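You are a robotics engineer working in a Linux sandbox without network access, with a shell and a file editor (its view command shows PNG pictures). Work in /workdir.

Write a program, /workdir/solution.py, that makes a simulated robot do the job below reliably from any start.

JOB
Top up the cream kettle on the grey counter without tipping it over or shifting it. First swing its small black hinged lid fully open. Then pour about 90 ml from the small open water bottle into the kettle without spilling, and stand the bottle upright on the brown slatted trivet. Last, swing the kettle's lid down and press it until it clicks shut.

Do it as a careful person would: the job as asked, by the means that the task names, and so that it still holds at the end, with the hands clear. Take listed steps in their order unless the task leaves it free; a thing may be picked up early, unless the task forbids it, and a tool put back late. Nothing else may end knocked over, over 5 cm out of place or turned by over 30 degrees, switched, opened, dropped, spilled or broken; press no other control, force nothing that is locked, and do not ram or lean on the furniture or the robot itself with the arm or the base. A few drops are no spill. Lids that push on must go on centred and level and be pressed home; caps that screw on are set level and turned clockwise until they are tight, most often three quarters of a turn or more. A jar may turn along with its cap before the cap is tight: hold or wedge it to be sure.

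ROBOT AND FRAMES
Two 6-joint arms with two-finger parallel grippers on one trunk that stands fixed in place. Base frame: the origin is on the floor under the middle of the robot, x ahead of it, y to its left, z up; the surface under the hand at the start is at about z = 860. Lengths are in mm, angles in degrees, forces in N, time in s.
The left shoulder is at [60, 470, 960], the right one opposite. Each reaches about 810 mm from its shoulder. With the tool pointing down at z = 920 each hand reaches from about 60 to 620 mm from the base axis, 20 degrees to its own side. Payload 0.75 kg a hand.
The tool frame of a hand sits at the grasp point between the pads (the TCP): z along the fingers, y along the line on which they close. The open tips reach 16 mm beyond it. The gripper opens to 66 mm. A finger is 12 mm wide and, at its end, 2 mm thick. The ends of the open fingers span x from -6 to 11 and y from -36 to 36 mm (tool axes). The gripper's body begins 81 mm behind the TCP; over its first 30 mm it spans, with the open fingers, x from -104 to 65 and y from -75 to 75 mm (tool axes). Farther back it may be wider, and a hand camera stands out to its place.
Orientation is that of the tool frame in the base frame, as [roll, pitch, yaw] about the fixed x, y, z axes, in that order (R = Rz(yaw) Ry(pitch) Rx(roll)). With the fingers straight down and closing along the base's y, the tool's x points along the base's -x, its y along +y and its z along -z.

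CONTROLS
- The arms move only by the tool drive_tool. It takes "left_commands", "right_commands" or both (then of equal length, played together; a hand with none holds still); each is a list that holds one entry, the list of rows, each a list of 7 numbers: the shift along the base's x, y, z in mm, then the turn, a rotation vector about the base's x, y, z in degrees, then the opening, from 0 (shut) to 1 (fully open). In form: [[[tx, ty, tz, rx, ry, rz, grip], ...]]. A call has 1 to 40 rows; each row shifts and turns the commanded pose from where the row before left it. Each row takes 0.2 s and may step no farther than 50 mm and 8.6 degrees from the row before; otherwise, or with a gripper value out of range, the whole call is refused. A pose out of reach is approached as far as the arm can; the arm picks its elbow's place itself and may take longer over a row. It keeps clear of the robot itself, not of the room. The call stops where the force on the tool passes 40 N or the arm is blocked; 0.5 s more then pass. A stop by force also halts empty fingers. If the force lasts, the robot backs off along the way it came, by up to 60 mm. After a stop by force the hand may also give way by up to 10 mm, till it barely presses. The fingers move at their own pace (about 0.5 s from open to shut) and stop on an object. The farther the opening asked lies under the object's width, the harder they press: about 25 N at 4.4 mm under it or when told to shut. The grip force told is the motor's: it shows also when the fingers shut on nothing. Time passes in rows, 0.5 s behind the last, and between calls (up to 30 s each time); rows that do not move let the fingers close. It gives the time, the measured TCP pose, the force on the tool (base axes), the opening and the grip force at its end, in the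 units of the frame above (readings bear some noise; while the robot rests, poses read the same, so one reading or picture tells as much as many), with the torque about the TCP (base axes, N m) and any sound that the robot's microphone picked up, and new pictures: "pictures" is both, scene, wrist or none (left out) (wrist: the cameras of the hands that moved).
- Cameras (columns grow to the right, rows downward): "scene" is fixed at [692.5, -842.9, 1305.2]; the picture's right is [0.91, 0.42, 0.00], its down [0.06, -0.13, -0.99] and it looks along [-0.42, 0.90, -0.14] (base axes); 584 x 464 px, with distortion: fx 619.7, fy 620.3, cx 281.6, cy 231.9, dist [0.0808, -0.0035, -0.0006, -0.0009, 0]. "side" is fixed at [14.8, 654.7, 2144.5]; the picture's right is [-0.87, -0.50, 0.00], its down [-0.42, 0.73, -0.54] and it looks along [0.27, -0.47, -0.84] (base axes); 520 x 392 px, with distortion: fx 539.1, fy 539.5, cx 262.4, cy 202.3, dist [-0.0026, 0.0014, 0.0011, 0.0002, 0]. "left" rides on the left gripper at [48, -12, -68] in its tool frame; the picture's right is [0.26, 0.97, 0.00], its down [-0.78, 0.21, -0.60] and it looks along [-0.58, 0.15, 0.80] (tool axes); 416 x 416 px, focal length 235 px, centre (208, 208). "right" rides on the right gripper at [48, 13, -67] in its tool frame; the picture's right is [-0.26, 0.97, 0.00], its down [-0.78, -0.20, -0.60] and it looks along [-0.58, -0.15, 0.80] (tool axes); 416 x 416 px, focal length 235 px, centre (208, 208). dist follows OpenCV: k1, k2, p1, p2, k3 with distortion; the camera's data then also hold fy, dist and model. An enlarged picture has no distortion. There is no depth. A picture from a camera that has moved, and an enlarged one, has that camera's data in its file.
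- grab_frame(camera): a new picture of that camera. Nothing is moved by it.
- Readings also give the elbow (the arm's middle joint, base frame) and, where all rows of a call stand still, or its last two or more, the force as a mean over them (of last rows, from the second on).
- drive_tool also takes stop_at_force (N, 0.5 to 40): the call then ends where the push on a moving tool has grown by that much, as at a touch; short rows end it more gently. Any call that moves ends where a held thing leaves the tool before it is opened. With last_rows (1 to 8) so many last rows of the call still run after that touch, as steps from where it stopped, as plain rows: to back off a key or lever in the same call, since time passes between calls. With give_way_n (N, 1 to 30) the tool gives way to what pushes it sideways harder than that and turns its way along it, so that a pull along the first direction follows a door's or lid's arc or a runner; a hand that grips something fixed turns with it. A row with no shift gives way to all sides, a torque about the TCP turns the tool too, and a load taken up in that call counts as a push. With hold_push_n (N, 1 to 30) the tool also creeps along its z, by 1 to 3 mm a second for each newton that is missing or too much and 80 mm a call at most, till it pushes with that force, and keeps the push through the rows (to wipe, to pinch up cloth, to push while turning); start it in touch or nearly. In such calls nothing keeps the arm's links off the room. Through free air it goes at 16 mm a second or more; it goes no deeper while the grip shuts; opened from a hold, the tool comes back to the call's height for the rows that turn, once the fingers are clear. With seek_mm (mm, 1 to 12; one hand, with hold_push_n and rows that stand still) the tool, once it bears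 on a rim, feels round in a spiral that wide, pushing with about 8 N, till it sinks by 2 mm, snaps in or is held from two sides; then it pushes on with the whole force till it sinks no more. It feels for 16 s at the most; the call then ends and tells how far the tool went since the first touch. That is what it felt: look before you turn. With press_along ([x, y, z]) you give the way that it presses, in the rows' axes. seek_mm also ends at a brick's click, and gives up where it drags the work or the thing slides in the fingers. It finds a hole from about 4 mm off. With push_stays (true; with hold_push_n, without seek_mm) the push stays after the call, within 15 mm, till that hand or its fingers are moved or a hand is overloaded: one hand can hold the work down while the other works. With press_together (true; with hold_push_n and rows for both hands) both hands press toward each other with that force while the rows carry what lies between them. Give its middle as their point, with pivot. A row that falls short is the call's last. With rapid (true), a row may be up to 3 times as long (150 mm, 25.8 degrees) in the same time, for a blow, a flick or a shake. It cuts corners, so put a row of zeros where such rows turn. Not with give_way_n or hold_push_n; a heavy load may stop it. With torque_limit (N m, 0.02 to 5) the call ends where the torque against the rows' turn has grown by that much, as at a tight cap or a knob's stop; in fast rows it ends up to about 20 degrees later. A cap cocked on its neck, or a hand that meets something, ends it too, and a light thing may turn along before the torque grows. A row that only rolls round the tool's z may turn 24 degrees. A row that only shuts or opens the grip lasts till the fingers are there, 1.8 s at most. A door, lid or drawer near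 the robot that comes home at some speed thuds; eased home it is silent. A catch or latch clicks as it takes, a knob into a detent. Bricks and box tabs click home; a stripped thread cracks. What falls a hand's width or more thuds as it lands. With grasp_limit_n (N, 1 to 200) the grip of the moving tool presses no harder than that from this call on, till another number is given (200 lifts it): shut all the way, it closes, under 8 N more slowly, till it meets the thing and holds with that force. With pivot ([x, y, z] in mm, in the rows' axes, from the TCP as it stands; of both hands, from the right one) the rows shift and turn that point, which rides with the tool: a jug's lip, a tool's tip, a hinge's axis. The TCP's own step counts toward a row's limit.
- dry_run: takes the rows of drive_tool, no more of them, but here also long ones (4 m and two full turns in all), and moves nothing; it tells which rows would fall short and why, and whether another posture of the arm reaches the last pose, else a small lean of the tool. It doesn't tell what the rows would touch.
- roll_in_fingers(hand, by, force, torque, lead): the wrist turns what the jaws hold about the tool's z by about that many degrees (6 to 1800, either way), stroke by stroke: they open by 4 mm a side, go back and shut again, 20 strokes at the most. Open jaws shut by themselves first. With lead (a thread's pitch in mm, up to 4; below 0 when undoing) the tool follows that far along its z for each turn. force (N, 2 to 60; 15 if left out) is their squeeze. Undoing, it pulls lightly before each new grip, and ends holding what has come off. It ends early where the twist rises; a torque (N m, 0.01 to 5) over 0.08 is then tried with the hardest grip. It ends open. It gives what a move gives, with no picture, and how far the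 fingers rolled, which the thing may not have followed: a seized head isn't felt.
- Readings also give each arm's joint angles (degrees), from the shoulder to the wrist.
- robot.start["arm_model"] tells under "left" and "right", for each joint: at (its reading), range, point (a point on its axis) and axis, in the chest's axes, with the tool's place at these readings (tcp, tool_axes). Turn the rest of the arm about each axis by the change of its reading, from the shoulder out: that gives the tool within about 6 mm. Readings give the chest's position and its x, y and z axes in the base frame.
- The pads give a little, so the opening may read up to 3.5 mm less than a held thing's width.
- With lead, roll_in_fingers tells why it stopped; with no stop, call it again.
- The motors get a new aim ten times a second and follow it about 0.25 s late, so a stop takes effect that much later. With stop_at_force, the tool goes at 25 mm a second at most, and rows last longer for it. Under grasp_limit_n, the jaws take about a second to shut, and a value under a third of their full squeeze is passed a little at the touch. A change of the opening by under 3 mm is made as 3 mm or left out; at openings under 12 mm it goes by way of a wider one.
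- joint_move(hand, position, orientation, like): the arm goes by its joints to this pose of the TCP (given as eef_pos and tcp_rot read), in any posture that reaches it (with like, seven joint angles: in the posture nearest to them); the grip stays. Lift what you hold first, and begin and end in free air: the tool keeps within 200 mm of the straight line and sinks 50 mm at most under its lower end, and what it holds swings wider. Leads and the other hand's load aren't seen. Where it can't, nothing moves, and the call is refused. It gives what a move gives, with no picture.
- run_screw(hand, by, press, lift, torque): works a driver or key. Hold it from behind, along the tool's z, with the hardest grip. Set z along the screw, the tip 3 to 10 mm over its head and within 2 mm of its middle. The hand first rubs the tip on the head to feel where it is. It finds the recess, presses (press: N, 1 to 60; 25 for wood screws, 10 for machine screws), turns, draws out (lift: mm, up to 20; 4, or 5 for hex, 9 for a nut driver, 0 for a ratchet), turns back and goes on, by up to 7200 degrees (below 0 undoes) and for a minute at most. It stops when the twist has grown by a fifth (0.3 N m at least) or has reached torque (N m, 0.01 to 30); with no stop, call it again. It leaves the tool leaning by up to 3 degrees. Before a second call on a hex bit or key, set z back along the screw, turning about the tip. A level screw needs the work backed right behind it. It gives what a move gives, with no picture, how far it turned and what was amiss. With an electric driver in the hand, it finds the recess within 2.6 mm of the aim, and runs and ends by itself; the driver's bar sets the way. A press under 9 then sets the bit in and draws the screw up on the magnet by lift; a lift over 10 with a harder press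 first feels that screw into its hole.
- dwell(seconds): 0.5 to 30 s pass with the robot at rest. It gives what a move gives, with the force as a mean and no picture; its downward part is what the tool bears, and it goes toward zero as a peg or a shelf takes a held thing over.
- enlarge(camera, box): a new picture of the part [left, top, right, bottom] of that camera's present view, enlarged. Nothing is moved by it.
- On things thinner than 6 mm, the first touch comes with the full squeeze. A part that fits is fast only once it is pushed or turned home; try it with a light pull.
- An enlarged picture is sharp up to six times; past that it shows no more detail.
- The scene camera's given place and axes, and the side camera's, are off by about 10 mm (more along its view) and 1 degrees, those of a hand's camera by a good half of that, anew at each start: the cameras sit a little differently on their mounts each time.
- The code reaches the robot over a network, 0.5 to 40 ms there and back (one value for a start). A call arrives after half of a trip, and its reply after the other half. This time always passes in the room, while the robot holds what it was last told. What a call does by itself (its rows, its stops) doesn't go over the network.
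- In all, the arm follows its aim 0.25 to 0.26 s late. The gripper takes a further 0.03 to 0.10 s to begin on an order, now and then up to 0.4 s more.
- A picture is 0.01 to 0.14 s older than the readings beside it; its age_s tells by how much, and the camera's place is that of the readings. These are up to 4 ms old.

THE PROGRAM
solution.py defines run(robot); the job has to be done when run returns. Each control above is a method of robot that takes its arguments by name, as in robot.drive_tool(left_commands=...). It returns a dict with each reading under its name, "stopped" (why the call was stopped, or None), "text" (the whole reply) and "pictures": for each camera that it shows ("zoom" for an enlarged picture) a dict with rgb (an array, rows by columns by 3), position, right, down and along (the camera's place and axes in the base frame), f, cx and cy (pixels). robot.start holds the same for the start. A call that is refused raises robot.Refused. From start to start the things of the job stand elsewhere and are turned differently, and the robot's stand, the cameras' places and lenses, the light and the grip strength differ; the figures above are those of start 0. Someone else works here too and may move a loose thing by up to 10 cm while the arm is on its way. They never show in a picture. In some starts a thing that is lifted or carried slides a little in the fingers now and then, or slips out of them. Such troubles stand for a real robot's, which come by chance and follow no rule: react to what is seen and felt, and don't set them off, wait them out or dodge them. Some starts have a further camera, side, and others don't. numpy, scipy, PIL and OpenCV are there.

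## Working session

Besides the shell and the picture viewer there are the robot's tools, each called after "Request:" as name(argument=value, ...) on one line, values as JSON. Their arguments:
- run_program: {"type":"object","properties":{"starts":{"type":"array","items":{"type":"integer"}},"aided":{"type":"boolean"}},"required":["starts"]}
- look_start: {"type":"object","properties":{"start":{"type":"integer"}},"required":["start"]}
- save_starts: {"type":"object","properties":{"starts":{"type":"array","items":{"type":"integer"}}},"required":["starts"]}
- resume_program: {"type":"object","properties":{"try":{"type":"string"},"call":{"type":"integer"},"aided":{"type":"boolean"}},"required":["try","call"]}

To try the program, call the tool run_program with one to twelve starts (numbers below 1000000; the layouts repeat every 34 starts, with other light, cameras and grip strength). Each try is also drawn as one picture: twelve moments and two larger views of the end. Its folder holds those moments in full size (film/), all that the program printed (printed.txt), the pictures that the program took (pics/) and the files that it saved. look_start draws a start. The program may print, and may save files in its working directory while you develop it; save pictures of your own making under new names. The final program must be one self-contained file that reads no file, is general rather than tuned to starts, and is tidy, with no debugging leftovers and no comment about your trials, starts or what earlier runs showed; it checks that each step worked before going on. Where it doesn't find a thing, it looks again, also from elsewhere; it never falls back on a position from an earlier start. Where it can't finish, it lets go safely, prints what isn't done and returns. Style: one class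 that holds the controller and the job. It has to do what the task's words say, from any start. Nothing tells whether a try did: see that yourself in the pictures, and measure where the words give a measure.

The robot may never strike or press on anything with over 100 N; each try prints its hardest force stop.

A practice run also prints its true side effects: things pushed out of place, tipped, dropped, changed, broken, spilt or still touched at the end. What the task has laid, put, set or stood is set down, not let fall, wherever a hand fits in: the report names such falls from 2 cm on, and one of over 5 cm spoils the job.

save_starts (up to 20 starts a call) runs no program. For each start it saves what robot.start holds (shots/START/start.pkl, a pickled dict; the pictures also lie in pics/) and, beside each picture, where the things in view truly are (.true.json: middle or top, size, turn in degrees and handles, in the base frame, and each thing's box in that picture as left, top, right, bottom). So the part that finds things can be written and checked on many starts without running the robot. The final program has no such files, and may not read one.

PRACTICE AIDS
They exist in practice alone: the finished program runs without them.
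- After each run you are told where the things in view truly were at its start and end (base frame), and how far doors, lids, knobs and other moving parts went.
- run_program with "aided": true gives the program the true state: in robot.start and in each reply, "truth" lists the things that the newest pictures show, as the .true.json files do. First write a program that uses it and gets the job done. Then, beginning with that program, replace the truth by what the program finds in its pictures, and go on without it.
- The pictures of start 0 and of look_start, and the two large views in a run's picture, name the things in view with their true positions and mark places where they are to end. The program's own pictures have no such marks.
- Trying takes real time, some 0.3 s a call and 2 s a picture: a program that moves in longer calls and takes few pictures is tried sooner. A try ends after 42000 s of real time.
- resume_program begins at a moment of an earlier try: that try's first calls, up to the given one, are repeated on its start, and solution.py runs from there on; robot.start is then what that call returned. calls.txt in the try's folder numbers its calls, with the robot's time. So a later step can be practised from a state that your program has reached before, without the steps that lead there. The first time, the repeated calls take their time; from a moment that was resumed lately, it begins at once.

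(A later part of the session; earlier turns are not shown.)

```bash
cd /workdir; cat src/30_ctl.py
```

```text
class KettleJob:
    """The controller for both arms, and the job."""

    def __init__(self, robot):
        self.robot = robot
        self.reading = dict(robot.start)
        self.random = np.random.default_rng(0)
        self.shoulder, self.command, self.mount, self.lens = {}, {}, {}, {}
        for hand in HANDS:
            self.shoulder[hand] = np.add(robot.start["chest position"], robot.start["arm_model"][hand]["point"][1])
            self.command[hand] = self.motor_angles(hand)
            p, R = self.read_pose(hand)
            picture = robot.start["pictures"][hand]
            axes = Rotation.from_matrix(np.c_[picture["right"], picture["down"], picture["along"]]).as_matrix()
            self.mount[hand] = (R.T @ axes, R.T @ (picture["position"] - p))
            self.lens[hand] = (len(picture["rgb"]), picture["f"], vec(picture["cx"], picture["cy"]))
        self.home = dict(self.command)
        self.opening = {hand: FULL_OPENING for hand in HANDS}
        self.lag_trim = {hand: np.zeros((2, 6)) for hand in HANDS}
        self.calibration = {hand: np.zeros(14) for hand in HANDS}
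        self.sightings, self.places, self.current = [], [], {}
        self.visited = {hand: [] for hand in HANDS}
        self.kettle = self.bottle = self.trivet = None      # x, y and yaw on the counter
        self.lid = 0.0
        self.held = None                                    # hand, and the bottle's pose in its tool frame
        self.water = []                                     # millilitres in the bottle, at each measuring
        self.overview = None                                # the latest view of the counter
        self.heard = ""

    # ------------------------------------------------------------ readings

    def call(self, name, **arguments):
        reply = getattr(self.robot, name)(**arguments)
        self.reading.update(reply)
        self.heard += " ".join(line for line in reply["text"].splitlines() if line.startswith("heard"))
        return reply

    def read_pose(self, hand):
        R = Rotation.from_euler("xyz", self.reading[hand + "_tcp_rot"], degrees=True).as_matrix()
        return np.array(self.reading[hand + "_eef_pos"], float), R

    def motor_angles(self, hand):
        """The joint readings, refined by the more finely read tool pose."""
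        q = np.delete(self.reading[hand + "_joint angles"], 2) * JOINT_SIGN[hand]
        p, R = self.read_pose(hand)
        trial_p, trial_R = forward(self.shoulder[hand], q + np.vstack([np.zeros(6), 0.1 * np.eye(6)]))[:2]
        error = np.c_[(p - trial_p) / 0.3, to_rotvec(R @ transpose(trial_R)) / 0.1]
        J = (error[0] - error[1:]).T / 0.1
        return q + np.linalg.solve(J.T @ J + np.eye(6) / 0.1 ** 2, J.T @ error[0])

    def payload(self, hand):
        return 0.17 if self.held and self.held[0] == hand else 0.0

    def joint_error(self, hand, q):
        """True joint angles less the motors' readings: fixed offsets, and yield under load."""
        values = self.calibration[hand]
        return values[:6] + np.r_[0, values[6:11]] * gravity_load(q, self.payload(hand))

    def angles(self, hand):
        q = self.motor_angles(hand)
        return q + self.joint_error(hand, q)

    def pose(self, hand):
        return forward(self.shoulder[hand], self.angles(hand))[:2]

    def solve(self, hand, p, R, branch=None):
        return inverse(self.shoulder[hand], p, R, np.sign(self.angles(hand)[4]) if branch is None else branch)

    @staticmethod
    def standing(place, height=0.0):
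        return turn(2, place[2]), vec(place[0], place[1], COUNTER_Z + height)

    def resting_pose(self, thing):
        place = getattr(self, thing)
        on_trivet = self.trivet is not None and np.linalg.norm((place - self.trivet)[:2]) < 70
        return self.standing(place, TRIVET_TOP * on_trivet)

    # ------------------------------------------------------------ moving

    def lag_band(self, hand, q):
        """By how much soft joints with friction rest beyond their command: after a rise, after a fall."""
        load = gravity_load(q, self.payload(hand))
        sag = vec(0, 0.215, 0.11, 0.6, 0.4, 1.2) * load
        friction = vec(0.12, 0.55, 0.28, 0.15, 0.28, 0.12) + vec(0, 0.115, 0, 0, 0, 0) * np.abs(load)
        return np.array([sag - friction, sag + friction]) + self.lag_trim[hand]

    def send(self, hand, commands, speed, spin, rest=0, **options):
        """Drives the commanded joint angles through commands; speed and spin are per row."""
        points = [self.command[hand]]
        for q in commands:
            p, R = forward(self.shoulder[hand], np.array([points[-1], q]))[:2]
            count = max(np.linalg.norm(p[1] - p[0]) / speed, np.linalg.norm(to_rotvec(R[1] @ R[0].T)) / spin,
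                        np.abs(q - points[-1]).max() / 10, 1)
            points += list(np.linspace(points[-1], q, int(count + 0.8) + 1)[1:])
        points += [points[-1]] * rest
        p, R = forward(self.shoulder[hand], np.array(points))[:2]
        rows = np.c_[np.diff(p, axis=0), to_rotvec(R[1:] @ transpose(R[:-1])),
                     np.full(len(p) - 1, self.opening[hand] / FULL_OPENING)]
        for first in range(0, len(rows), 40):
            stopped = self.call("drive_tool", **{hand + "_commands": [rows[first:first + 40].tolist()]}, **options)["stopped"]
            if stopped:
                break
        self.command[hand] = self.motor_angles(hand) if stopped else points[-1]
        if self.held and self.reading[self.held[0] + "_opening"] < 20:
            raise Slipped
        return stopped

    def follow(self, hand, path, speed=20.0, spin=5.0, rest=0, learn=True, **options):
        """Takes the true joint angles through path, leading each joint by the lag that it will have."""
        start = here = self.motor_angles(hand)
        lag, commands, run = here - self.command[hand], [], np.zeros(6)
        for q in np.atleast_2d(path):
            q = q - self.joint_error(hand, q)
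            band, step = self.lag_band(hand, q), q - here
            wanted = np.where(step > 0, band[0], band[1])
            lag = lag + np.clip(wanted - lag, -8 * np.abs(step), 8 * np.abs(step))
            run = np.where(step * run < 0, step, run + step)
            if not commands:
                commands.append(here - lag)
            commands.append(q - lag)
            here = q
        stopped = self.send(hand, commands, speed, spin, rest, **options)
        if learn and not stopped:
            now = self.motor_angles(hand)
            for j in np.flatnonzero((np.abs(run) > 0.5) & (np.abs(now - start) > 0.3)):
                side = int(run[j] < 0)
                miss = now[j] - self.command[hand][j] - band[side, j]
                self.lag_trim[hand][side, j] = np.clip(self.lag_trim[hand][side, j] + 0.5 * miss, -1, 1)
        return stopped

    def settle(self, hand, q, within=1.0, tries=6):
        """Corrects the arm till the tool is within so many mm of its pose at q; returns what is left."""
        p, R = forward(self.shoulder[hand], q)[:2]
        for attempt in range(tries + 1):
            now_p, now_R = self.pose(hand)
            left = max(np.linalg.norm(p - now_p), 3 * np.linalg.norm(to_rotvec(R @ now_R.T)))
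            if left < within or attempt == tries:
                return left
            now = self.motor_angles(hand)
            error, lag = q - self.angles(hand), now - self.command[hand]
            band = self.lag_band(hand, now)
            slack = np.where(error > 0, np.maximum(lag - band[0], 0), np.minimum(lag - band[1], 0))
            step = (error + np.clip(0.85 * slack, -10 * np.abs(error), 10 * np.abs(error))) * (np.abs(error) > 0.04)
            if self.send(hand, [self.command[hand] + step], 20, 5):
                return left

    def line(self, hand, p, R=None, step=10.0):
        """Joint angles along the straight way from the present pose to p, R."""
        p0, R0 = self.pose(hand)
        twist = to_rotvec((R0 if R is None else R) @ R0.T)
        s = np.linspace(0, 1, int(max(np.linalg.norm(p - p0) / step, np.linalg.norm(twist) / 3)) + 2)[1:, None]
        path = self.solve(hand, p0 + s * (p - p0), from_rotvec(s * twist) @ R0)
        if joint_room(path).min() < -4.5 or np.abs(np.diff(np.vstack([self.angles(hand), path]), axis=0)).max() > 40:
            raise Trouble(f"the {hand} arm can't make a straight move that it needs")
        return path

    def glide(self, hand, p, R=None, speed=12.0, within=None):
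        """A straight move, corrected at its end if within (mm) is given."""
        path = self.line(hand, p, R)
        stopped = self.follow(hand, path, speed)
        if within and not stopped:
            self.settle(hand, path[-1], within)
        return stopped

    def bear(self, hand, q, rate, wrench):
        """Commands the angles q, reached in the sense of rate, so that the tool exerts a wrench (N, N m)."""
        p, R = forward(self.shoulder[hand], q + np.vstack([np.zeros(6), 0.01 * np.eye(6)]))[:2]
        J = np.c_[(p[1:] - p[0]) / 1000, np.radians(to_rotvec(R[1:] @ R[0].T))] / math.radians(0.01)
        band = self.lag_band(hand, q)
        lag = band.mean(0) - np.clip(rate / 0.1, -1, 1) * (band[1] - band[0]) / 2
        return self.send(hand, [q - self.joint_error(hand, q) - lag + SOFTNESS * (J @ wrench)], 20, 5)

    def relax(self, hand):
        """Takes the load off the tool, leaving it where it is."""
        q = self.motor_angles(hand)
        self.send(hand, [q - np.clip(q - self.command[hand], *self.lag_band(hand, q))], 20, 5)

    def set_opening(self, hand, opening, **options):
        self.opening[hand] = opening
        self.send(hand, [self.command[hand]], 20, 5, rest=2, **options)
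        return self.reading[hand + "_opening"]

    def jump(self, hand, q, piece):
        """A move by the joints, in pieces so that it keeps to the straight way between the joint angles."""
        start = self.motor_angles(hand)
        goal = q - self.joint_error(hand, q)
        band = self.lag_band(hand, goal)
        goal = goal - np.where(goal > start, band[0], band[1])
        for target in np.linspace(start, goal, int(np.abs(goal - start).max() / piece) + 2)[1:]:
            p, R = forward(self.shoulder[hand], target)[:2]
            with warnings.catch_warnings():
                warnings.simplefilter("ignore")
                orientation = Rotation.from_matrix(R).as_euler("xyz", degrees=True)
            try:
                stopped = self.call("joint_move", hand=hand, position=p.tolist(), orientation=orientation.tolist(),
                                    like=np.insert(target * JOINT_SIGN[hand], 2, 0).tolist())["stopped"]
            except self.robot.Refused:
                return False
            if stopped:
                self.command[hand] = self.motor_angles(hand)
                return False
            self.command[hand] = target
        return np.abs(self.motor_angles(hand) - goal).max() < 8

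    def route(self, start, goal, fits, sample_via, straight=True):
        """Waypoints to goal, straight or by one or two vias, such that fits(a, b) holds for each leg."""
        if straight and fits(start, goal):
            return [goal]
        firsts, lasts = [], []
        for attempt in range(300):
            via = sample_via(start + self.random.uniform(0, 1) * (goal - start), 0.3 + attempt / 120)
            reached, leads = fits(start, via), fits(via, goal)
            if reached and leads:
                return [via, goal]
            for before, after in [(via, b) for b in lasts[:4] if reached] + [(a, via) for a in firsts[:4] if leads]:
                if attempt > 60 and fits(before, after):
                    return [before, after, goal]
            firsts += [via] * bool(reached)
            lasts += [via] * bool(leads)
        return None

    def travel(self, hand, goal, margin=28.0):
        """Takes an empty hand to the joint angles goal, round what is in the way."""
        def fits(a, b):
            path = np.linspace(a, b, int(np.abs(b - a).max() / 3) + 3)
            need = np.minimum.reduce([np.full(len(path), margin)] + [
                room - 1 + 0.5 * np.abs(path - end).max(1) for end, room in zip(ends, rooms)])
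            return joint_room(b) >= -4 and (self.clearance(hand, path) > need).all()

        def sample_via(q, spread):
            return q + spread * self.random.normal(size=6) * vec(25, 20, 25, 40, 30, 40) - vec(0, 10, 0, 0, 0, 0)

        for attempt in range(4 * bool(joint_room(goal) > -4)):
            ends = np.array([self.angles(hand), goal])
            rooms = self.clearance(hand, ends)
            waypoints = self.route(*ends, fits, sample_via, attempt < 2)
            if waypoints and all(self.jump(hand, q, 25 if attempt else 70) for q in waypoints):
                return True
        return False

    def park(self, hand):
        if np.abs(self.motor_angles(hand) - self.home[hand]).max() > 10 and not self.travel(hand, self.home[hand]):
            raise Trouble(f"the {hand} arm finds no way out")

    # ------------------------------------------------------------ collision model

    def spheres(self, hand, q, opening=None, held=None):
        """Centres (..., n, 3) and radii of spheres round fingers, held bottle, hand and arm; and the
        index at which the hand's own begin."""
        p, R, elbow, wrist = forward(self.shoulder[hand], q)
        fingers, body = hand_spheres(self.opening[hand] if opening is None else opening)
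        if held is not None:
            z = vec(22, 45, 70, 95, 120, 138, 155, 172, 186, 198)
            load = np.c_[held[1] + z[:, None] * held[0][:, 2], np.maximum(np.interp(z, BOTTLE_Z, BOTTLE_R) + 1, 17)]
            fingers = np.vstack([fingers, load])
        local = np.vstack([fingers, body])
        s = np.linspace(0, 0.85, 7)[:, None]
        centres = [p[..., None, :] + local[:, :3] @ transpose(R),
                   elbow[..., None, :] + s * (wrist - elbow)[..., None, :],
                   elbow[..., None, :] + s[1:5] * (self.shoulder[hand] - elbow)[..., None, :]]
        return np.concatenate(centres, -2), np.r_[local[:, 3], np.full(11, 34.0)], len(fingers)

    def obstacle_distance(self, P, skip=(), lid=None):
        distance = np.full(P.shape[:-1], 999.0) if "room" in skip else room_distance(P)
        if "room" not in skip and (self.kettle is None or self.bottle is None and not self.held):
            distance = np.minimum(distance, solid_distance(np.maximum(260 - P[..., 0], np.abs(P[..., 1]) - 440), P[..., 2] - 1085))
        if self.kettle is not None and "kettle" not in skip:
            R, t = self.standing(self.kettle)
            local = (P - t) @ R
            distance = np.minimum(distance, kettle_distance(local))
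            if "lid" not in skip:
                distance = np.minimum(distance, lid_distance(local, self.lid if lid is None else lid, "knob" not in skip))
        if self.bottle is not None and not self.held and "bottle" not in skip:
            distance = np.minimum(distance, bottle_distance(P - self.standing(self.bottle)[1]))
        return distance

    def arm_distance(self, hand, P, loaded=True):
        """Distance of points from an arm as it stands, and from what it holds."""
        held = self.held[1:] if loaded and self.held and self.held[0] == hand else None
        centres, radii, _ = self.spheres(hand, self.angles(hand), None, held)
        chosen = (radii > 10) | (np.arange(len(radii)) % 3 == 0)
        return (cdist(P.reshape(-1, 3), centres[chosen]) - radii[chosen]).min(-1).reshape(P.shape[:-1])

    def clearance(self, hand, q, opening=None, held=None, skip=()):
        """The least gap between an arm at joint angles q (..., 6) and everything else."""
        if held is None and self.held and self.held[0] == hand and "load" not in skip:
            held = self.held[1:]
        centres, radii, body = self.spheres(hand, np.nan_to_num(q), opening, held)
        gaps = self.obstacle_distance(centres, skip) - radii
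        own = centres[..., :-11, :] - self.shoulder[hand]
        base = solid_distance(np.hypot(own[..., 0], own[..., 1]) - 75, own[..., 2] - 60) - radii[:-11]
        links = np.linalg.norm(centres[..., body:-1 - 11, None, :] - centres[..., None, -11:-6, :], axis=-1)
        gap = np.minimum.reduce([gaps.min(-1), base.min(-1), (links - radii[body:-12, None]).min((-1, -2)) - 10])
        if "arm" not in skip:
            apart = self.arm_distance(OTHER[hand], centres[..., ::2, :]) - radii[::2]
            gap = np.minimum(gap, apart.min(-1) - 30)
        return np.where(np.isfinite(q).all(-1), gap, -99.0)
```

```bash
cd /workdir; cat src/40_see.py src/45_find.py
```

```text
    # ------------------------------------------------------------ seeing and calibrating

    def camera_pose(self, hand, q, load, values):
        """The camera's axes and place for motor angles q, under calibration values (..., 14)."""
        yielding = np.concatenate([0 * values[..., :1], values[..., 6:11]], -1) * load
        p, R = forward(self.shoulder[hand], q + values[..., :6] + yielding)[:2]
        axes, eye = self.mount[hand]
        skew, tips = from_rotvec(values[..., 11:]), vec(PAD_X, 0, 10)
        return R @ skew @ axes, p + apply(R, tips + apply(skew, eye - tips))

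    def make_view(self, hand, picture):
        q = self.motor_angles(hand)
        view = {"hand": hand, "q": q, "load": gravity_load(q, self.payload(hand)), "picture": picture, "rgb": picture["rgb"],
                "f": picture["f"], "centre": vec(picture["cx"], picture["cy"]), "images": feature_images(picture["rgb"]),
                "blurred": {}, "free": np.ones(picture["rgb"].shape[:2], np.float32)}
        axes, eye = self.mount[hand]
        y = self.reading[hand + "_opening"] / 2
        for side in (1, -1):
            corners = np.array([(x, side * (y + out), z) for x, out, z in (
                (-4, -1.5, 18), (9.5, -1.5, 18), (9.5, 4, 18), (-25, 2, -45), (-25, 30, -45), (24, 2, -45), (24, 30, -45))])
            hull = cv2.convexHull(np.round(pixels(view, (corners - eye) @ axes)).astype(np.int32))
            cv2.fillConvexPoly(view["free"], hull, 0.0)
        return self.place_view(view)

    def place_view(self, view):
        hand = view["hand"]
        view["axes"], view["eye"] = self.camera_pose(hand, view["q"], view["load"], self.calibration[hand])
        return view

    def snapshot(self, hand, target=None, radius=None):
        """A new view from a hand; with a target, enlarged to a ball of that radius round it."""
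        if target is not None:
            size, f, centre = self.lens[hand]
            q = self.motor_angles(hand)
            axes, eye = self.camera_pose(hand, q, gravity_load(q, self.payload(hand)), self.calibration[hand])
            X = (target - eye) @ axes
            half = max(f * radius * np.linalg.norm(X) / max(X[2], 1.0) ** 2, size / 12)
            if half < 0.42 * size:
                middle = np.clip(X[:2] / X[2] * f + centre, half, size - half)
                box = [int(round(v)) for v in np.r_[middle - half, middle + half]]
                return self.make_view(hand, self.call("enlarge", camera=hand, box=box)["pictures"]["zoom"])
        return self.make_view(hand, self.call("grab_frame", camera=hand)["pictures"][hand])

    def calibrate_mount(self, hand, pictures):
        """Finds where the camera truly sits on the hand from the open fingers in its pictures."""
        blend = dict(pictures[0], rgb=np.mean([picture["rgb"] for picture in pictures], 0))
        view = self.make_view(hand, blend)
        view["free"][:] = 1
        axes, eye = self.mount[hand]
        R, t = axes.T, -axes.T @ eye
        X, _, normal, kind = outline_in_view(view, finger_outline, R, t)
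        steps = np.arange(-20, 21, 2)
        shifts = np.stack(grid(steps, steps, steps), -1)
        images = [cv2.GaussianBlur(image, (0, 0), 1.5) for image in view["images"]]
        score = np.tanh(edge_strength(images, pixels(view, X[:, None] + shifts), normal, kind, 3.0) / 30).mean(0)
        fit = fit_outline(view, finger_outline, R, t + shifts[score.argmax()], (6, 5, 4, 3, 2, 2), vec(0, 0, 10), (0.4, 8))
        if fit is None or fit["quality"] < 0.6:
            return False
        self.mount[hand] = (fit["R"].T, -fit["R"].T @ fit["t"])
        return True

    def thing_model(self, thing):
        """Outline model and middle of the kettle or the bottle."""
        if thing == "kettle":
            return partial(kettle_outline, lid=self.lid), 160 * UP
        return bottle_outline, 130 * UP

    def match(self, view, thing, R, t, doubt, slack=3.0):
        """Fits a thing that is expected at the base-frame pose R, t, give or take doubt mm and slack degrees."""
        model, middle = self.thing_model(thing)
        R, t = view["axes"].T @ R, to_camera(view, t)
        centre = R @ middle + t
        scale = view["f"] / max(centre[2], 40.0)
        steps = np.linspace(-doubt, doubt, 2 * int(np.clip(doubt * scale / 2, 2, 12)) + 1)
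        depths = steps[::len(steps) // 2] * 0.5 if centre[2] < 250 else [0.0]
        shifts = np.stack(grid(steps, steps, depths), -1) @ swing(UP, centre).T
        width = max((steps[1] - steps[0]) * scale, 2.0)
        wide = min(2.5 * width, 12.0)
        fits = [fit_outline(view, model, R, t + shift, (wide, wide, 0.7 * wide, 4, 3, 3, 2, 2), middle, (slack, max(doubt, 20)))
                for shift in (shifts[outline_scores(view, model, R, t, shifts, width).argmax()], 0)]
        quality, support = (0.42, 42) if thing == "bottle" else (0.5, 22 if centre[2] < 200 else 40)
        return best_fit(fit for fit in fits if fit and fit["quality"] > quality and fit["support"] > support)

    def search(self, view, thing, low, high):
        """Looks for a standing thing all over a rectangle of the counter."""
        plain = partial(kettle_outline, lid=None, fittings=False) if thing == "kettle" else bottle_outline
        axes, found = view["axes"], []
        calibrated = sum(s["view"]["hand"] == view["hand"] for s in self.sightings) > 2
        steps, extra = np.arange(-30, 31, 5.0), 0 if calibrated else 60
        shifts = np.stack(grid(steps, steps, [0] if calibrated else [-36, -18, 0, 18, 36]), -1)
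        for x, y in zip(*grid(*(np.arange(a - extra, b + extra + 30, 60) for a, b in zip(low, high)))):
            t = to_camera(view, vec(x, y, COUNTER_Z))
            scores = outline_scores(view, plain, axes.T, t, shifts @ axes, 7 * view["f"] / np.linalg.norm(t))
            found.append((scores.max(), axes.T, t + shifts[scores.argmax()] @ axes))
        fits = []
        for score, R, t in sorted(found, key=lambda entry: -entry[0])[:5]:
            rough = score > 1.5 and fit_outline(view, plain, R, t, (7, 7, 5, 4, 3), 130 * UP)
            if rough:
                R, t = self.seen_pose(view, rough)
                for yaw in self.likely_yaws(view, R, t) if thing == "kettle" else [0.0]:
                    fit = self.match(view, thing, R @ turn(2, yaw), t, 5, 4.0)
                    if fit and (axes @ fit["R"])[2, 2] > 0.975 and abs(self.seen_pose(view, fit)[1][2] - COUNTER_Z) < 20 + extra:
                        fits.append(fit)
        return best_fit(fits)

    def likely_yaws(self, view, R, t):
        """The three turns about its axis that suit the picture best, for a kettle at the pose R, t."""
        model, yaws, t = self.thing_model("kettle")[0], np.arange(0, 360, 6.0), to_camera(view, t)
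        scores = np.array([outline_scores(view, model, view["axes"].T @ R @ turn(2, yaw), t, np.zeros((1, 3)),
                                          4 * view["f"] / np.linalg.norm(t))[0] for yaw in yaws])
        peaks = (scores >= np.roll(scores, 1)) & (scores >= np.roll(scores, -1))
        return yaws[np.argsort(-scores * peaks)[:3]]

    def search_trivet(self, view):
        """Matches the trivet's slats to the counter as seen from above; returns a score and its place."""
        pixel = 3.0
        xs, ys = np.arange(100, 780, pixel), np.arange(-200, 700, pixel)
        P = np.stack(grid(xs, ys, [COUNTER_Z + TRIVET_TOP]), -1).reshape(len(xs), len(ys), 3)
        X = to_camera(view, P)
        uv = pixels(view, X)
        free = in_picture(view, uv) & (X[..., 2] > 0)
        hidden = self.sight_gap(view["hand"], view["eye"], P[::4, ::4], loaded=True) < 8
        free &= ~np.kron(hidden, np.ones((4, 4), bool))[:len(xs), :len(ys)]
        if not free.any():
            return 0.0, None
        rgb = sample(np.asarray(view["rgb"], np.float32), uv)
        brown = (rgb[..., 0] - rgb[..., 2]) / (rgb[..., 0] + rgb[..., 2] + 30)
        brown = np.clip(brown - np.median(brown[free]), -0.05, 0.25).astype(np.float32) * free
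        brown += self.random.normal(0, 0.01, brown.shape).astype(np.float32)
        best = (0.0, None)
        for yaw in np.arange(0, 180, 4.0):
            pattern = trivet_pattern(yaw, pixel)
            scores = cv2.matchTemplate(brown, pattern, cv2.TM_CCOEFF_NORMED)
            i, j = np.unravel_index(scores.argmax(), scores.shape)
            if scores[i, j] > best[0]:
                best = (scores[i, j], vec(xs[i + len(pattern) // 2], ys[j + len(pattern) // 2], yaw))
        return best

    @staticmethod
    def seen_pose(view, fit):
        return view["axes"] @ fit["R"], view["axes"] @ fit["t"] + view["eye"]

    def sighting_error(self, sighting, values, place):
        """Seen less expected pose of a standing thing, for stacked calibration values and places."""
        view, fit = sighting["view"], sighting["fit"]
        axes, eye = self.camera_pose(view["hand"], view["q"], view["load"], values)
        R = transpose(axes) @ turn(2, place[:, 2])
        middle = apply(transpose(axes), np.c_[place[:, :2], np.full(len(place), sighting["base"])] + fit["middle"] - eye)
        twist = (np.radians(to_rotvec(fit["R"] @ transpose(R))) if sighting["thing"] == "kettle"
                 else np.cross(R[..., 2], fit["R"][:, 2]))
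        return np.c_[twist, fit["R"] @ fit["middle"] + fit["t"] - middle]

    def new_place(self, thing, place):
        self.current[thing] = len(self.places)
        self.places.append(place)
        setattr(self, thing, place)

    def record(self, view, thing, fit, moved):
        """Adds a sighting of a standing thing, at a new place if it has moved, and adjusts all estimates."""
        if moved or thing not in self.current:
            R, t = self.seen_pose(view, fit)
            self.new_place(thing, np.r_[(R @ fit["middle"] + t)[:2], heading(R[:, 0]) if thing == "kettle" else 0.0])
        centre = fit["R"] @ fit["middle"] + fit["t"]
        wobble = np.vstack([np.eye(3), np.cross(np.eye(3), centre + HAND_LENGTH * UP).T]) * math.radians(0.15)
        noise = wobble @ wobble.T + np.diag([math.radians(0.25) ** 2] * 3 + [0.7 ** 2] * 3)
        weight = np.linalg.inv(np.linalg.inv(fit["information"] + 1e-6 * np.eye(6)) + noise)
        self.sightings.append({"view": {key: view[key] for key in ("hand", "q", "load")}, "thing": thing, "fit": fit,
                               "weight": weight, "place": self.current[thing], "base": self.resting_pose(thing)[1][2]})
        self.adjust()
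        self.place_view(view)

    def adjust(self):
        """Robust least squares over all sightings for both arms' calibration and the things' places."""
        spread = np.r_[0.8, 0.8, 1.0, 3.0, 2.0, 3.0, 0.08, 0.12, 0.5, 0.6, 1.5, 0.3, 0.3, 0.3]
        prior = np.r_[spread ** -2, spread ** -2, np.zeros(3 * len(self.places))]
        x = np.concatenate([self.calibration[hand] for hand in HANDS] + self.places)
        for round_ in range(6):
            H, g = np.diag(prior + 1e-4), -prior * x
            for sighting in self.sightings:
                columns = np.r_[14 * HANDS.index(sighting["view"]["hand"]) + np.arange(14),
                                28 + 3 * sighting["place"] + np.arange(3)]
                trials = x[columns] + np.vstack([np.zeros(17), 1e-3 * np.eye(17)])
                errors = self.sighting_error(sighting, trials[:, :14], trials[:, 14:])
                J = (errors[1:] - errors[0]).T / 1e-3
                sighting["misfit"] = errors[0] @ sighting["weight"] @ errors[0]
                W = sighting["weight"] / (1 + sighting["misfit"] / (400 if round_ < 2 else 20))
                H[np.ix_(columns, columns)] += J.T @ W @ J
                g[columns] -= J.T @ W @ errors[0]
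            x = x + np.linalg.solve(H, g)
        self.calibration = {hand: x[14 * i:14 * i + 14] for i, hand in enumerate(HANDS)}
        self.places = list(x[28:].reshape(-1, 3))
        for thing, index in self.current.items():
            setattr(self, thing, self.places[index])

    # ------------------------------------------------------------ finding the things

    def sight_gap(self, hand, eye, target, skip=(), loaded=False):
        """By how much the lines from a hand's camera to target miss the things and the other arm."""
        P = (target + 0 * eye)[..., None, :] + (eye - target)[..., None, :] * np.linspace(0.02, 0.9, 26)[:, None]
        return np.minimum(self.obstacle_distance(P, skip + ("room",)), self.arm_distance(OTHER[hand], P, loaded)).min(-1)

    def look_at(self, hand, target, distances, elevations, skip=(), rolls=(-40, 0, 40), liking=None, novelty=1.0):
        """Takes a hand to a new place from which its camera sees target; liking rates the camera's places."""
        distance, elevation, azimuth, roll, branch = grid(distances, elevations, np.arange(0, 360, 12), rolls, (1, -1))
        along = -direction(azimuth, elevation)
        eye = target - distance[:, None] * along
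        down = unit(UP - along * along[:, 2:])
        axes, offset = self.mount[hand]
        R = np.stack([np.cross(down, along), down, along], -1) @ turn(2, roll) @ turn(0, -12.0) @ axes.T
        q = self.solve(hand, eye - apply(R, offset), R, branch)
        good = (joint_room(q) > 4) & (np.abs(q[:, 4]) > 12) & (q[:, 2] > 45)
        q, eye = q[good], eye[good]
        if not len(q):
            return False
        merit = (np.minimum(self.sight_gap(hand, eye, target, skip), 60) + (liking(eye) if liking else 0)
                 - 0.04 * np.abs(q - self.angles(hand)).sum(1))
        if self.visited[hand]:
            weights = vec(1, 1, 1, 0.7, 1, 0.4)
            merit += novelty * 0.6 * np.minimum(cdist(q * weights, self.visited[hand] * weights).min(1), 80)
        order = np.argsort(-merit)[:250]
        for i in order[self.clearance(hand, q[order]) > 38][:3]:
            if self.travel(hand, q[i]):
                self.visited[hand].append(q[i])
                return True
        return False

    def sight(self, view, thing, doubt=15.0, reach=120.0):
        """Finds a standing thing where it was, or up to reach from there; returns its pose as seen."""
        place = getattr(self, thing)
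        R, t = self.resting_pose(thing)
        fits = [self.match(view, thing, R, t, doubt)]
        if reach and not (fits[0] and fits[0]["quality"] > 0.7):
            fits.append(self.search(view, thing, place[:2] - reach, place[:2] + reach))
        fits = [fit for fit in fits if fit]
        if not fits:
            return None
        fit = max(fits, key=lambda fit: fit["support"] * fit["quality"] * (1.25 if fit is fits[0] else 1))
        R, seen = self.seen_pose(view, fit)
        self.record(view, thing, fit, np.linalg.norm((R @ fit["middle"] + seen - t)[:2]) > doubt + 5)
        return self.seen_pose(view, fit)

    def locate(self, hand, thing):
        """Looks at a standing thing again, from elsewhere till it is found."""
        for attempt in range(5):
            if self.look_at(hand, self.standing(getattr(self, thing), 120)[1], (300, 380, 480), (25, 40, 55), (thing,)):
                if self.sight(self.snapshot(hand), thing, reach=120 + 60 * attempt):
                    return
        raise Trouble(f"the {thing} is no longer to be seen")

    def scan(self, hand, targets):
        """Views of parts of the counter, from above."""
        for x, y in targets:
            if self.look_at(hand, vec(x, y, COUNTER_Z + 90), (420, 500), (42, 52, 62), rolls=(-15, 0, 15)):
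                yield self.snapshot(hand)

    def find_kettle(self, hand):
        """Finds the kettle and calibrates the arm on it; its turn is the one that most views agree on."""
        for view in self.scan(hand, ((490, -150), (560, -250), (450, -50), (500, 100), (500, -150), (420, -280))):
            seen = [(view, self.search(view, "kettle", *WORK_AREA))]
            if not seen[0][1]:
                continue
            t = self.seen_pose(*seen[0])[1]
            for rolls in ((-50, 50), (150, 210), (-60, 0, 60), (130, 180, 230), (-50, 0, 50)):
                if self.look_at(hand, np.r_[t[:2], COUNTER_Z + 150], (260, 330, 400), (25, 40, 55, 68), rolls=rolls):
                    view = self.snapshot(hand)
                    seen.append((view, self.search(view, "kettle", t[:2] - 30, t[:2] + 30)))
            seen = [(view, fit) for view, fit in seen if fit]
            yaws = np.array([heading(self.seen_pose(view, fit)[0][:, 0]) for view, fit in seen])
            agree = np.abs(wrap(yaws - yaws[:, None])) < 8
            chosen = agree[np.argmax(agree @ [fit["support"] for _, fit in seen])]
            if chosen.sum() >= 3:
                for i in np.flatnonzero(chosen):
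                    self.record(seen[i][0], "kettle", seen[i][1], False)
                for i in np.flatnonzero(~chosen):
                    self.sight(self.place_view(seen[i][0]), "kettle", 25, 0)
                return
        raise Trouble("the kettle was not found")

    def calibrate_on(self, hand, thing, count):
        """More views of a thing whose place is known, to calibrate an arm."""
        target = self.standing(getattr(self, thing), 140)[1]
        for rolls in ((0,), (-60, 60), (150, 210), (-50, 0, 50), (130, 180, 230), (-50, 0, 50))[:count]:
            if self.look_at(hand, target, (280, 360, 450, 560), (20, 32, 45, 60), (thing,), rolls):
                view = self.snapshot(hand)
                known = sum(s["view"]["hand"] == hand for s in self.sightings)
                self.sight(view, thing, 70 if known < 3 else 30, 40)

    def find_bottle(self, hand):
        for view in self.scan(hand, ((500, 150), (520, 0), (520, 330), (400, 100), (600, 150), (500, -120))):
            fit = self.search(view, "bottle", *WORK_AREA)
            if fit and fit["support"] > 60:
                R, t = self.seen_pose(view, fit)
                if self.look_at(hand, t + 130 * UP, (300, 360), (30, 42, 55)):
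                    second = self.snapshot(hand)
                    again = self.match(second, "bottle", np.eye(3), np.r_[t[:2], COUNTER_Z], 25)
                    if again and again["quality"] > 0.6:
                        self.record(second, "bottle", again, True)
                        self.record(view, "bottle", fit, False)
                        return
        raise Trouble("the bottle was not found")

    def find_trivet(self, hand):
        targets = ((400, 250), (400, 120), (360, 400), (480, 250), (450, 0))
        for x, y in ([self.trivet[:2]] * 2 if self.trivet is not None else []) + list(targets):
            if self.look_at(hand, vec(x, y, COUNTER_Z), (380, 460, 560, 660), (35, 48, 60, 72), rolls=(-25, 0, 25), novelty=0.4):
                view = self.snapshot(hand)
                score, place = self.search_trivet(view)
                if score > 0.55:
                    self.trivet, self.overview = place, self.overview or view
                    return
        raise Trouble("the trivet was not found")

    def survey(self):
        for hand in HANDS:
            pictures = [self.robot.start["pictures"][hand]]
            while not self.calibrate_mount(hand, pictures) and len(pictures) < 5:
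                self.look_at(hand, vec(420, 0.6 * self.shoulder[hand][1], COUNTER_Z), (420,), (50, 70))
                pictures.append(self.snapshot(hand)["picture"])
        self.find_kettle("right")
        self.park("right")
        self.calibrate_on("left", "kettle", 4)
        self.find_bottle("left")
        self.find_trivet("left")
        self.calibrate_on("left", "bottle", 3)
        self.park("left")

    def close_in(self, hand, thing, grip, away, standoffs):
        """Approaches a grip (point, tool axes, its hold on the point, wrist branch; in the thing's frame)
        and looks from each stand-off. Returns by how much the point lies off its estimate, or None, with
        the hand drawn back, if the thing isn't seen where it was."""
        point, axes, hold, branch = grip
        planned, shift = getattr(self, thing), 0.0

        def pose_at(distance):
            R, t = self.standing(getattr(self, thing))
            return R @ (point + distance * away - axes @ hold) + t + shift, R @ axes

        first = pose_at(standoffs[0])
        if not self.travel(hand, self.solve(hand, *first, branch), 20):
            return None
        for distance in standoffs:
            self.glide(hand, *pose_at(distance), within=2.0)
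            seen = self.sight(self.snapshot(hand), thing, 22 if distance == standoffs[0] else 10, 0)
            change = getattr(self, thing) - planned
            if seen is None or np.linalg.norm(change[:2]) > 25 or abs(wrap(change[2])) > 12:
                self.glide(hand, *first)
                return None
            R, t = self.standing(getattr(self, thing))
            shift = seen[0] @ (point if thing == "kettle" else point[2] * UP) + seen[1] - R @ point - t
        return shift
```

```bash
cd /workdir; cat src/50_lid.py
```

```text
    # ------------------------------------------------------------ the lid

    def feasible(self, q):
        """Whether paths of joint angles (..., steps, 6) keep off limits, wrist flips and a stretched arm."""
        with np.errstate(invalid="ignore"):
            return ((joint_room(q).min(-1) > 3) & (np.abs(q[..., 4]).min(-1) > 10) & (q[..., 2].min(-1) > 36)
                    & (np.abs(np.diff(q, axis=-2)).max((-1, -2)) < 45))

    @staticmethod
    def strain(q):
        """A cost for paths that stretch the arm or come near its limits."""
        return (np.interp(q[..., 2].min(-1), (36, 62, 80), (85, 14, 0)) + np.maximum(14 - joint_room(q).min(-1), 0)
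                + np.maximum(20 - np.abs(q[..., 4]).min(-1), 0))

    def body_gap(self, hand, q, lid=None):
        """The least gap between the things and an arm at q, fingers apart."""
        centres, radii, body = self.spheres(hand, q, LID_GRIP_OPENING)
        return (self.obstacle_distance(centres[..., body:, :], lid=lid) - radii[body:]).min()

    def plan_lever(self, tried):
        R, t = self.standing(self.kettle)
        plans = []
        for hand, azimuth, branch in product(HANDS, range(-180, 180, 5), (1, -1)):
            axes, hold, lever = lever_grip(azimuth)
            away = unit(UP - 0.5 * axes[:, 2])
            Rs = R @ turn(1, vec(0, 0, 0, 0, 12)) @ axes
            q = self.solve(hand, (KNOB + vec(75, 55, 30, -3, 5)[:, None] * away) @ R.T + t - apply(Rs, hold), Rs, branch)
            if self.feasible(q) and (gap := self.body_gap(hand, q)) > 7:
                cost = (self.strain(q) - lever - min(gap, 20) + 30 * math.sin(math.radians(azimuth)) ** 2
                        + 0.15 * abs(q[3, 4]) + 15 * sum(h == hand and abs(wrap(a - azimuth)) < 15 for h, a in tried))
                plans.append((cost, hand, azimuth, (KNOB, axes, hold, branch), away))
        if not plans:
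            raise Trouble("no hand can get at the lid's knob")
        return min(plans, key=lambda plan: plan[0])[1:]

    def pinch_knob(self, hand):
        return 11 < self.set_opening(hand, 0) < 28

    def leave_knob(self, hand, away, distance=70.0):
        self.relax(hand)
        self.set_opening(hand, LID_GRIP_OPENING)
        self.glide(hand, self.pose(hand)[0] + distance * self.standing(self.kettle)[0] @ away)
        self.set_opening(hand, FULL_OPENING)

    def unlatch(self, tried):
        """Prises the lid off its catch. A plain pull would tip the light kettle, so the fingers pinch the
        knob, bear on the lid behind it and lever it up."""
        hand, azimuth, grip, away = self.plan_lever(tried)
        tried.append((hand, azimuth))
        self.park(OTHER[hand])
        shift = self.close_in(hand, "kettle", grip, away, (75, 35))
        if shift is None:
            return hand
        (R, t), (_, axes, hold, _) = self.standing(self.kettle), grip
        p = R @ (KNOB - axes @ hold) + t + shift
        self.set_opening(hand, LID_GRIP_OPENING)
        self.glide(hand, p + 12 * UP, R @ axes, within=1.5)
        self.follow(hand, self.line(hand, p - 4 * UP, R @ axes, 4), 5, learn=False)
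        if self.pinch_knob(hand):
            p, start = self.pose(hand)
            knob = first = p + start @ hold
            lowest = knob[2]
            for step in range(1, 13):
                turned = from_rotvec(1.2 * vec(step - 1, step)[:, None] * R[:, 1]) @ start
                before, q = self.solve(hand, np.r_[first[:2], knob[2]] - turned @ hold, turned)
                force = vec(-min(0.4 * step, 1.2), 0, np.interp(step, (4, 12), (-2, 2)))
                if joint_room(q) < -4 or self.bear(hand, q, q - before, np.r_[R @ force, min(0.15 * step, 0.6) * R[:, 1]]):
                    break
                p, now = self.pose(hand)
                knob = p + now @ hold
                lowest = min(lowest, knob[2])
                if knob[2] > lowest + 3:
                    self.relax(hand)
                    self.glide(hand, p + 4 * UP, from_rotvec(2 * R[:, 1]) @ now)
                    break
        self.leave_knob(hand, away)
        return hand

    def plan_swing(self, start, end, tried):
        """A pinch on the knob that can take the lid from one angle to another. The pads stay square to
        the lid, and the tool may pivot about them on the way."""
        R, t = self.standing(self.kettle)
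        s = np.linspace(0, 1, 9)
        angles = start + s * (end - start)
        azimuth, first, last, branch = grid(np.arange(0, 360, 10), np.arange(-80, 81, 10), np.arange(-80, 81, 10), (1, -1))
        axes, knob = knob_grip(angles, azimuth[:, None], first[:, None] + s * (last - first)[:, None])
        away = unit(0.5 * lid_pose(angles[::8])[0][..., 2] - axes[:, ::8, :, 2])
        steps = np.r_[0, 0, np.arange(9), 8]
        P = (knob - apply(axes, KNOB_HOLD))[:, steps]
        P[:, :2] += vec(70, 35)[:, None] * away[:, :1]
        P[:, -1] += 40 * away[:, 1]
        plans = []
        for hand in HANDS:
            q = self.solve(hand, P @ R.T + t, R @ axes[:, steps], branch[:, None])
            cost = (self.strain(q) + 0.4 * np.maximum(np.maximum(np.abs(first), np.abs(last)) - 50, 0)
                    + 0.05 * np.abs(last - first) + 0.5 * np.clip(first, -10, 60)
                    + 0.02 * np.abs(np.diff(q, axis=1)).sum((1, 2)))
            for h, a in tried:
                cost += 15 * (h == hand) * (np.abs(wrap(azimuth - a)) < 25)
            good = np.flatnonzero(self.feasible(q))
            for i in good[np.argsort(cost[good])][:600]:
                if all(self.body_gap(hand, q[i, k], angles[steps[k]]) > 12
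                       and self.clearance(hand, q[i, k], LID_GRIP_OPENING, skip=("lid", "arm")) > 5 for k in (2, 10, 0, 11, 4, 6, 8)):
                    plans.append((cost[i], hand, azimuth[i], (first[i], last[i]), branch[i], away[i]))
                    break
        if not plans:
            raise Trouble("no hand can swing the lid")
        return min(plans, key=lambda plan: plan[0])[1:]

    def swing_lid(self, end, tried):
        """Takes the lid by its knob to the angle end; down on its catch, it is pressed home as well."""
        start = self.lid
        hand, azimuth, leans, branch, away = self.plan_swing(start, end, tried)
        tried.append((hand, azimuth))
        self.park(OTHER[hand])
        axes, knob = knob_grip(np.linspace(start, end, 28), azimuth, np.linspace(*leans, 28))
        shift = self.close_in(hand, "kettle", (knob[0], axes[0], KNOB_HOLD, branch), away[0], (70, 35))
        if shift is None:
            return hand
        R, t = self.standing(self.kettle)
        P, axes = (knob - apply(axes, KNOB_HOLD)) @ R.T + t + shift, R @ axes
        self.set_opening(hand, LID_GRIP_OPENING)
        self.glide(hand, P[0] + 10 * R @ away[0], axes[0], within=1.5)
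        self.glide(hand, P[0], axes[0], 5, within=1.5)
        path = self.solve(hand, P, axes)
        if joint_room(path).min() < -4 or not self.pinch_knob(hand) or self.follow(hand, path[1:], 6, learn=False):
            self.leave_knob(hand, away[0])
            return hand
        self.lid = float(np.clip(end, 0, LID_OPEN))
        if end < start:
            self.press_home(hand)
        self.leave_knob(hand, away[1], 40)
        return hand

    def press_home(self, hand):
        """Presses down on the pinched knob, harder step by step, till the catch clicks."""
        level, R = self.pose(hand)
        for force in range(3, 28, 3):
            if "click" in self.heard:
                return
            p = np.r_[level[:2], self.pose(hand)[0][2]]
            before, q = self.solve(hand, p - vec(0, 1.5)[:, None] * UP, R)
            if self.bear(hand, q, q - before, vec(0, 0, -force, 0, 0, 0)):
                return

    def measure_lid(self, hand):
        """Reads the lid's angle from an enlarged picture taken from beside the hinge's axis."""
        for attempt in range(4):
            R, t = self.standing(self.kettle)
            if self.look_at(hand, t + 190 * UP, (260, 330, 420), (18, 28), ("kettle",), novelty=0.3 * attempt,
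                            liking=lambda eye: 25 * np.abs(unit(eye - t) @ R[:, 1]) - 10 * unit(eye - t) @ R[:, 0]):
                view = self.snapshot(hand, t + 160 * UP, 200)
                expected, self.lid = self.lid, None
                seen = self.sight(view, "kettle")
                self.lid = expected
                if seen:
                    score, angle = lid_in_view(view, view["axes"].T @ seen[0], to_camera(view, seen[1]))
                    if score > 0.3:
                        return angle
        raise Trouble("the lid can't be made out")

    def open_lid(self):
        levers, swings = [], []
        hand = "right"
        for _ in range(8):
            if self.lid == 0:
                hand = self.unlatch(levers)
            else:
                hand = self.swing_lid(LID_OPEN + 1 + len(swings), swings)
            angle = self.measure_lid(hand)
            self.lid = LID_OPEN if angle > 70 else LID_AJAR if angle > LID_AJAR / 2 else 0.0
            if self.lid == LID_OPEN:
                return self.park(hand)
        raise Trouble("the lid would not open")

    def close_lid(self):
        swings = []
        for _ in range(5):
            self.heard = ""
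            hand = self.swing_lid(LID_AJAR - 1, swings)
            clicked = "click" in self.heard
            angle = self.measure_lid(hand)
            self.lid = LID_OPEN if angle > 70 else 0.0 if clicked or angle < LID_AJAR / 4 else LID_AJAR
            if self.lid == 0:
                return self.park(hand)
        raise Trouble("the lid would not click shut")
```

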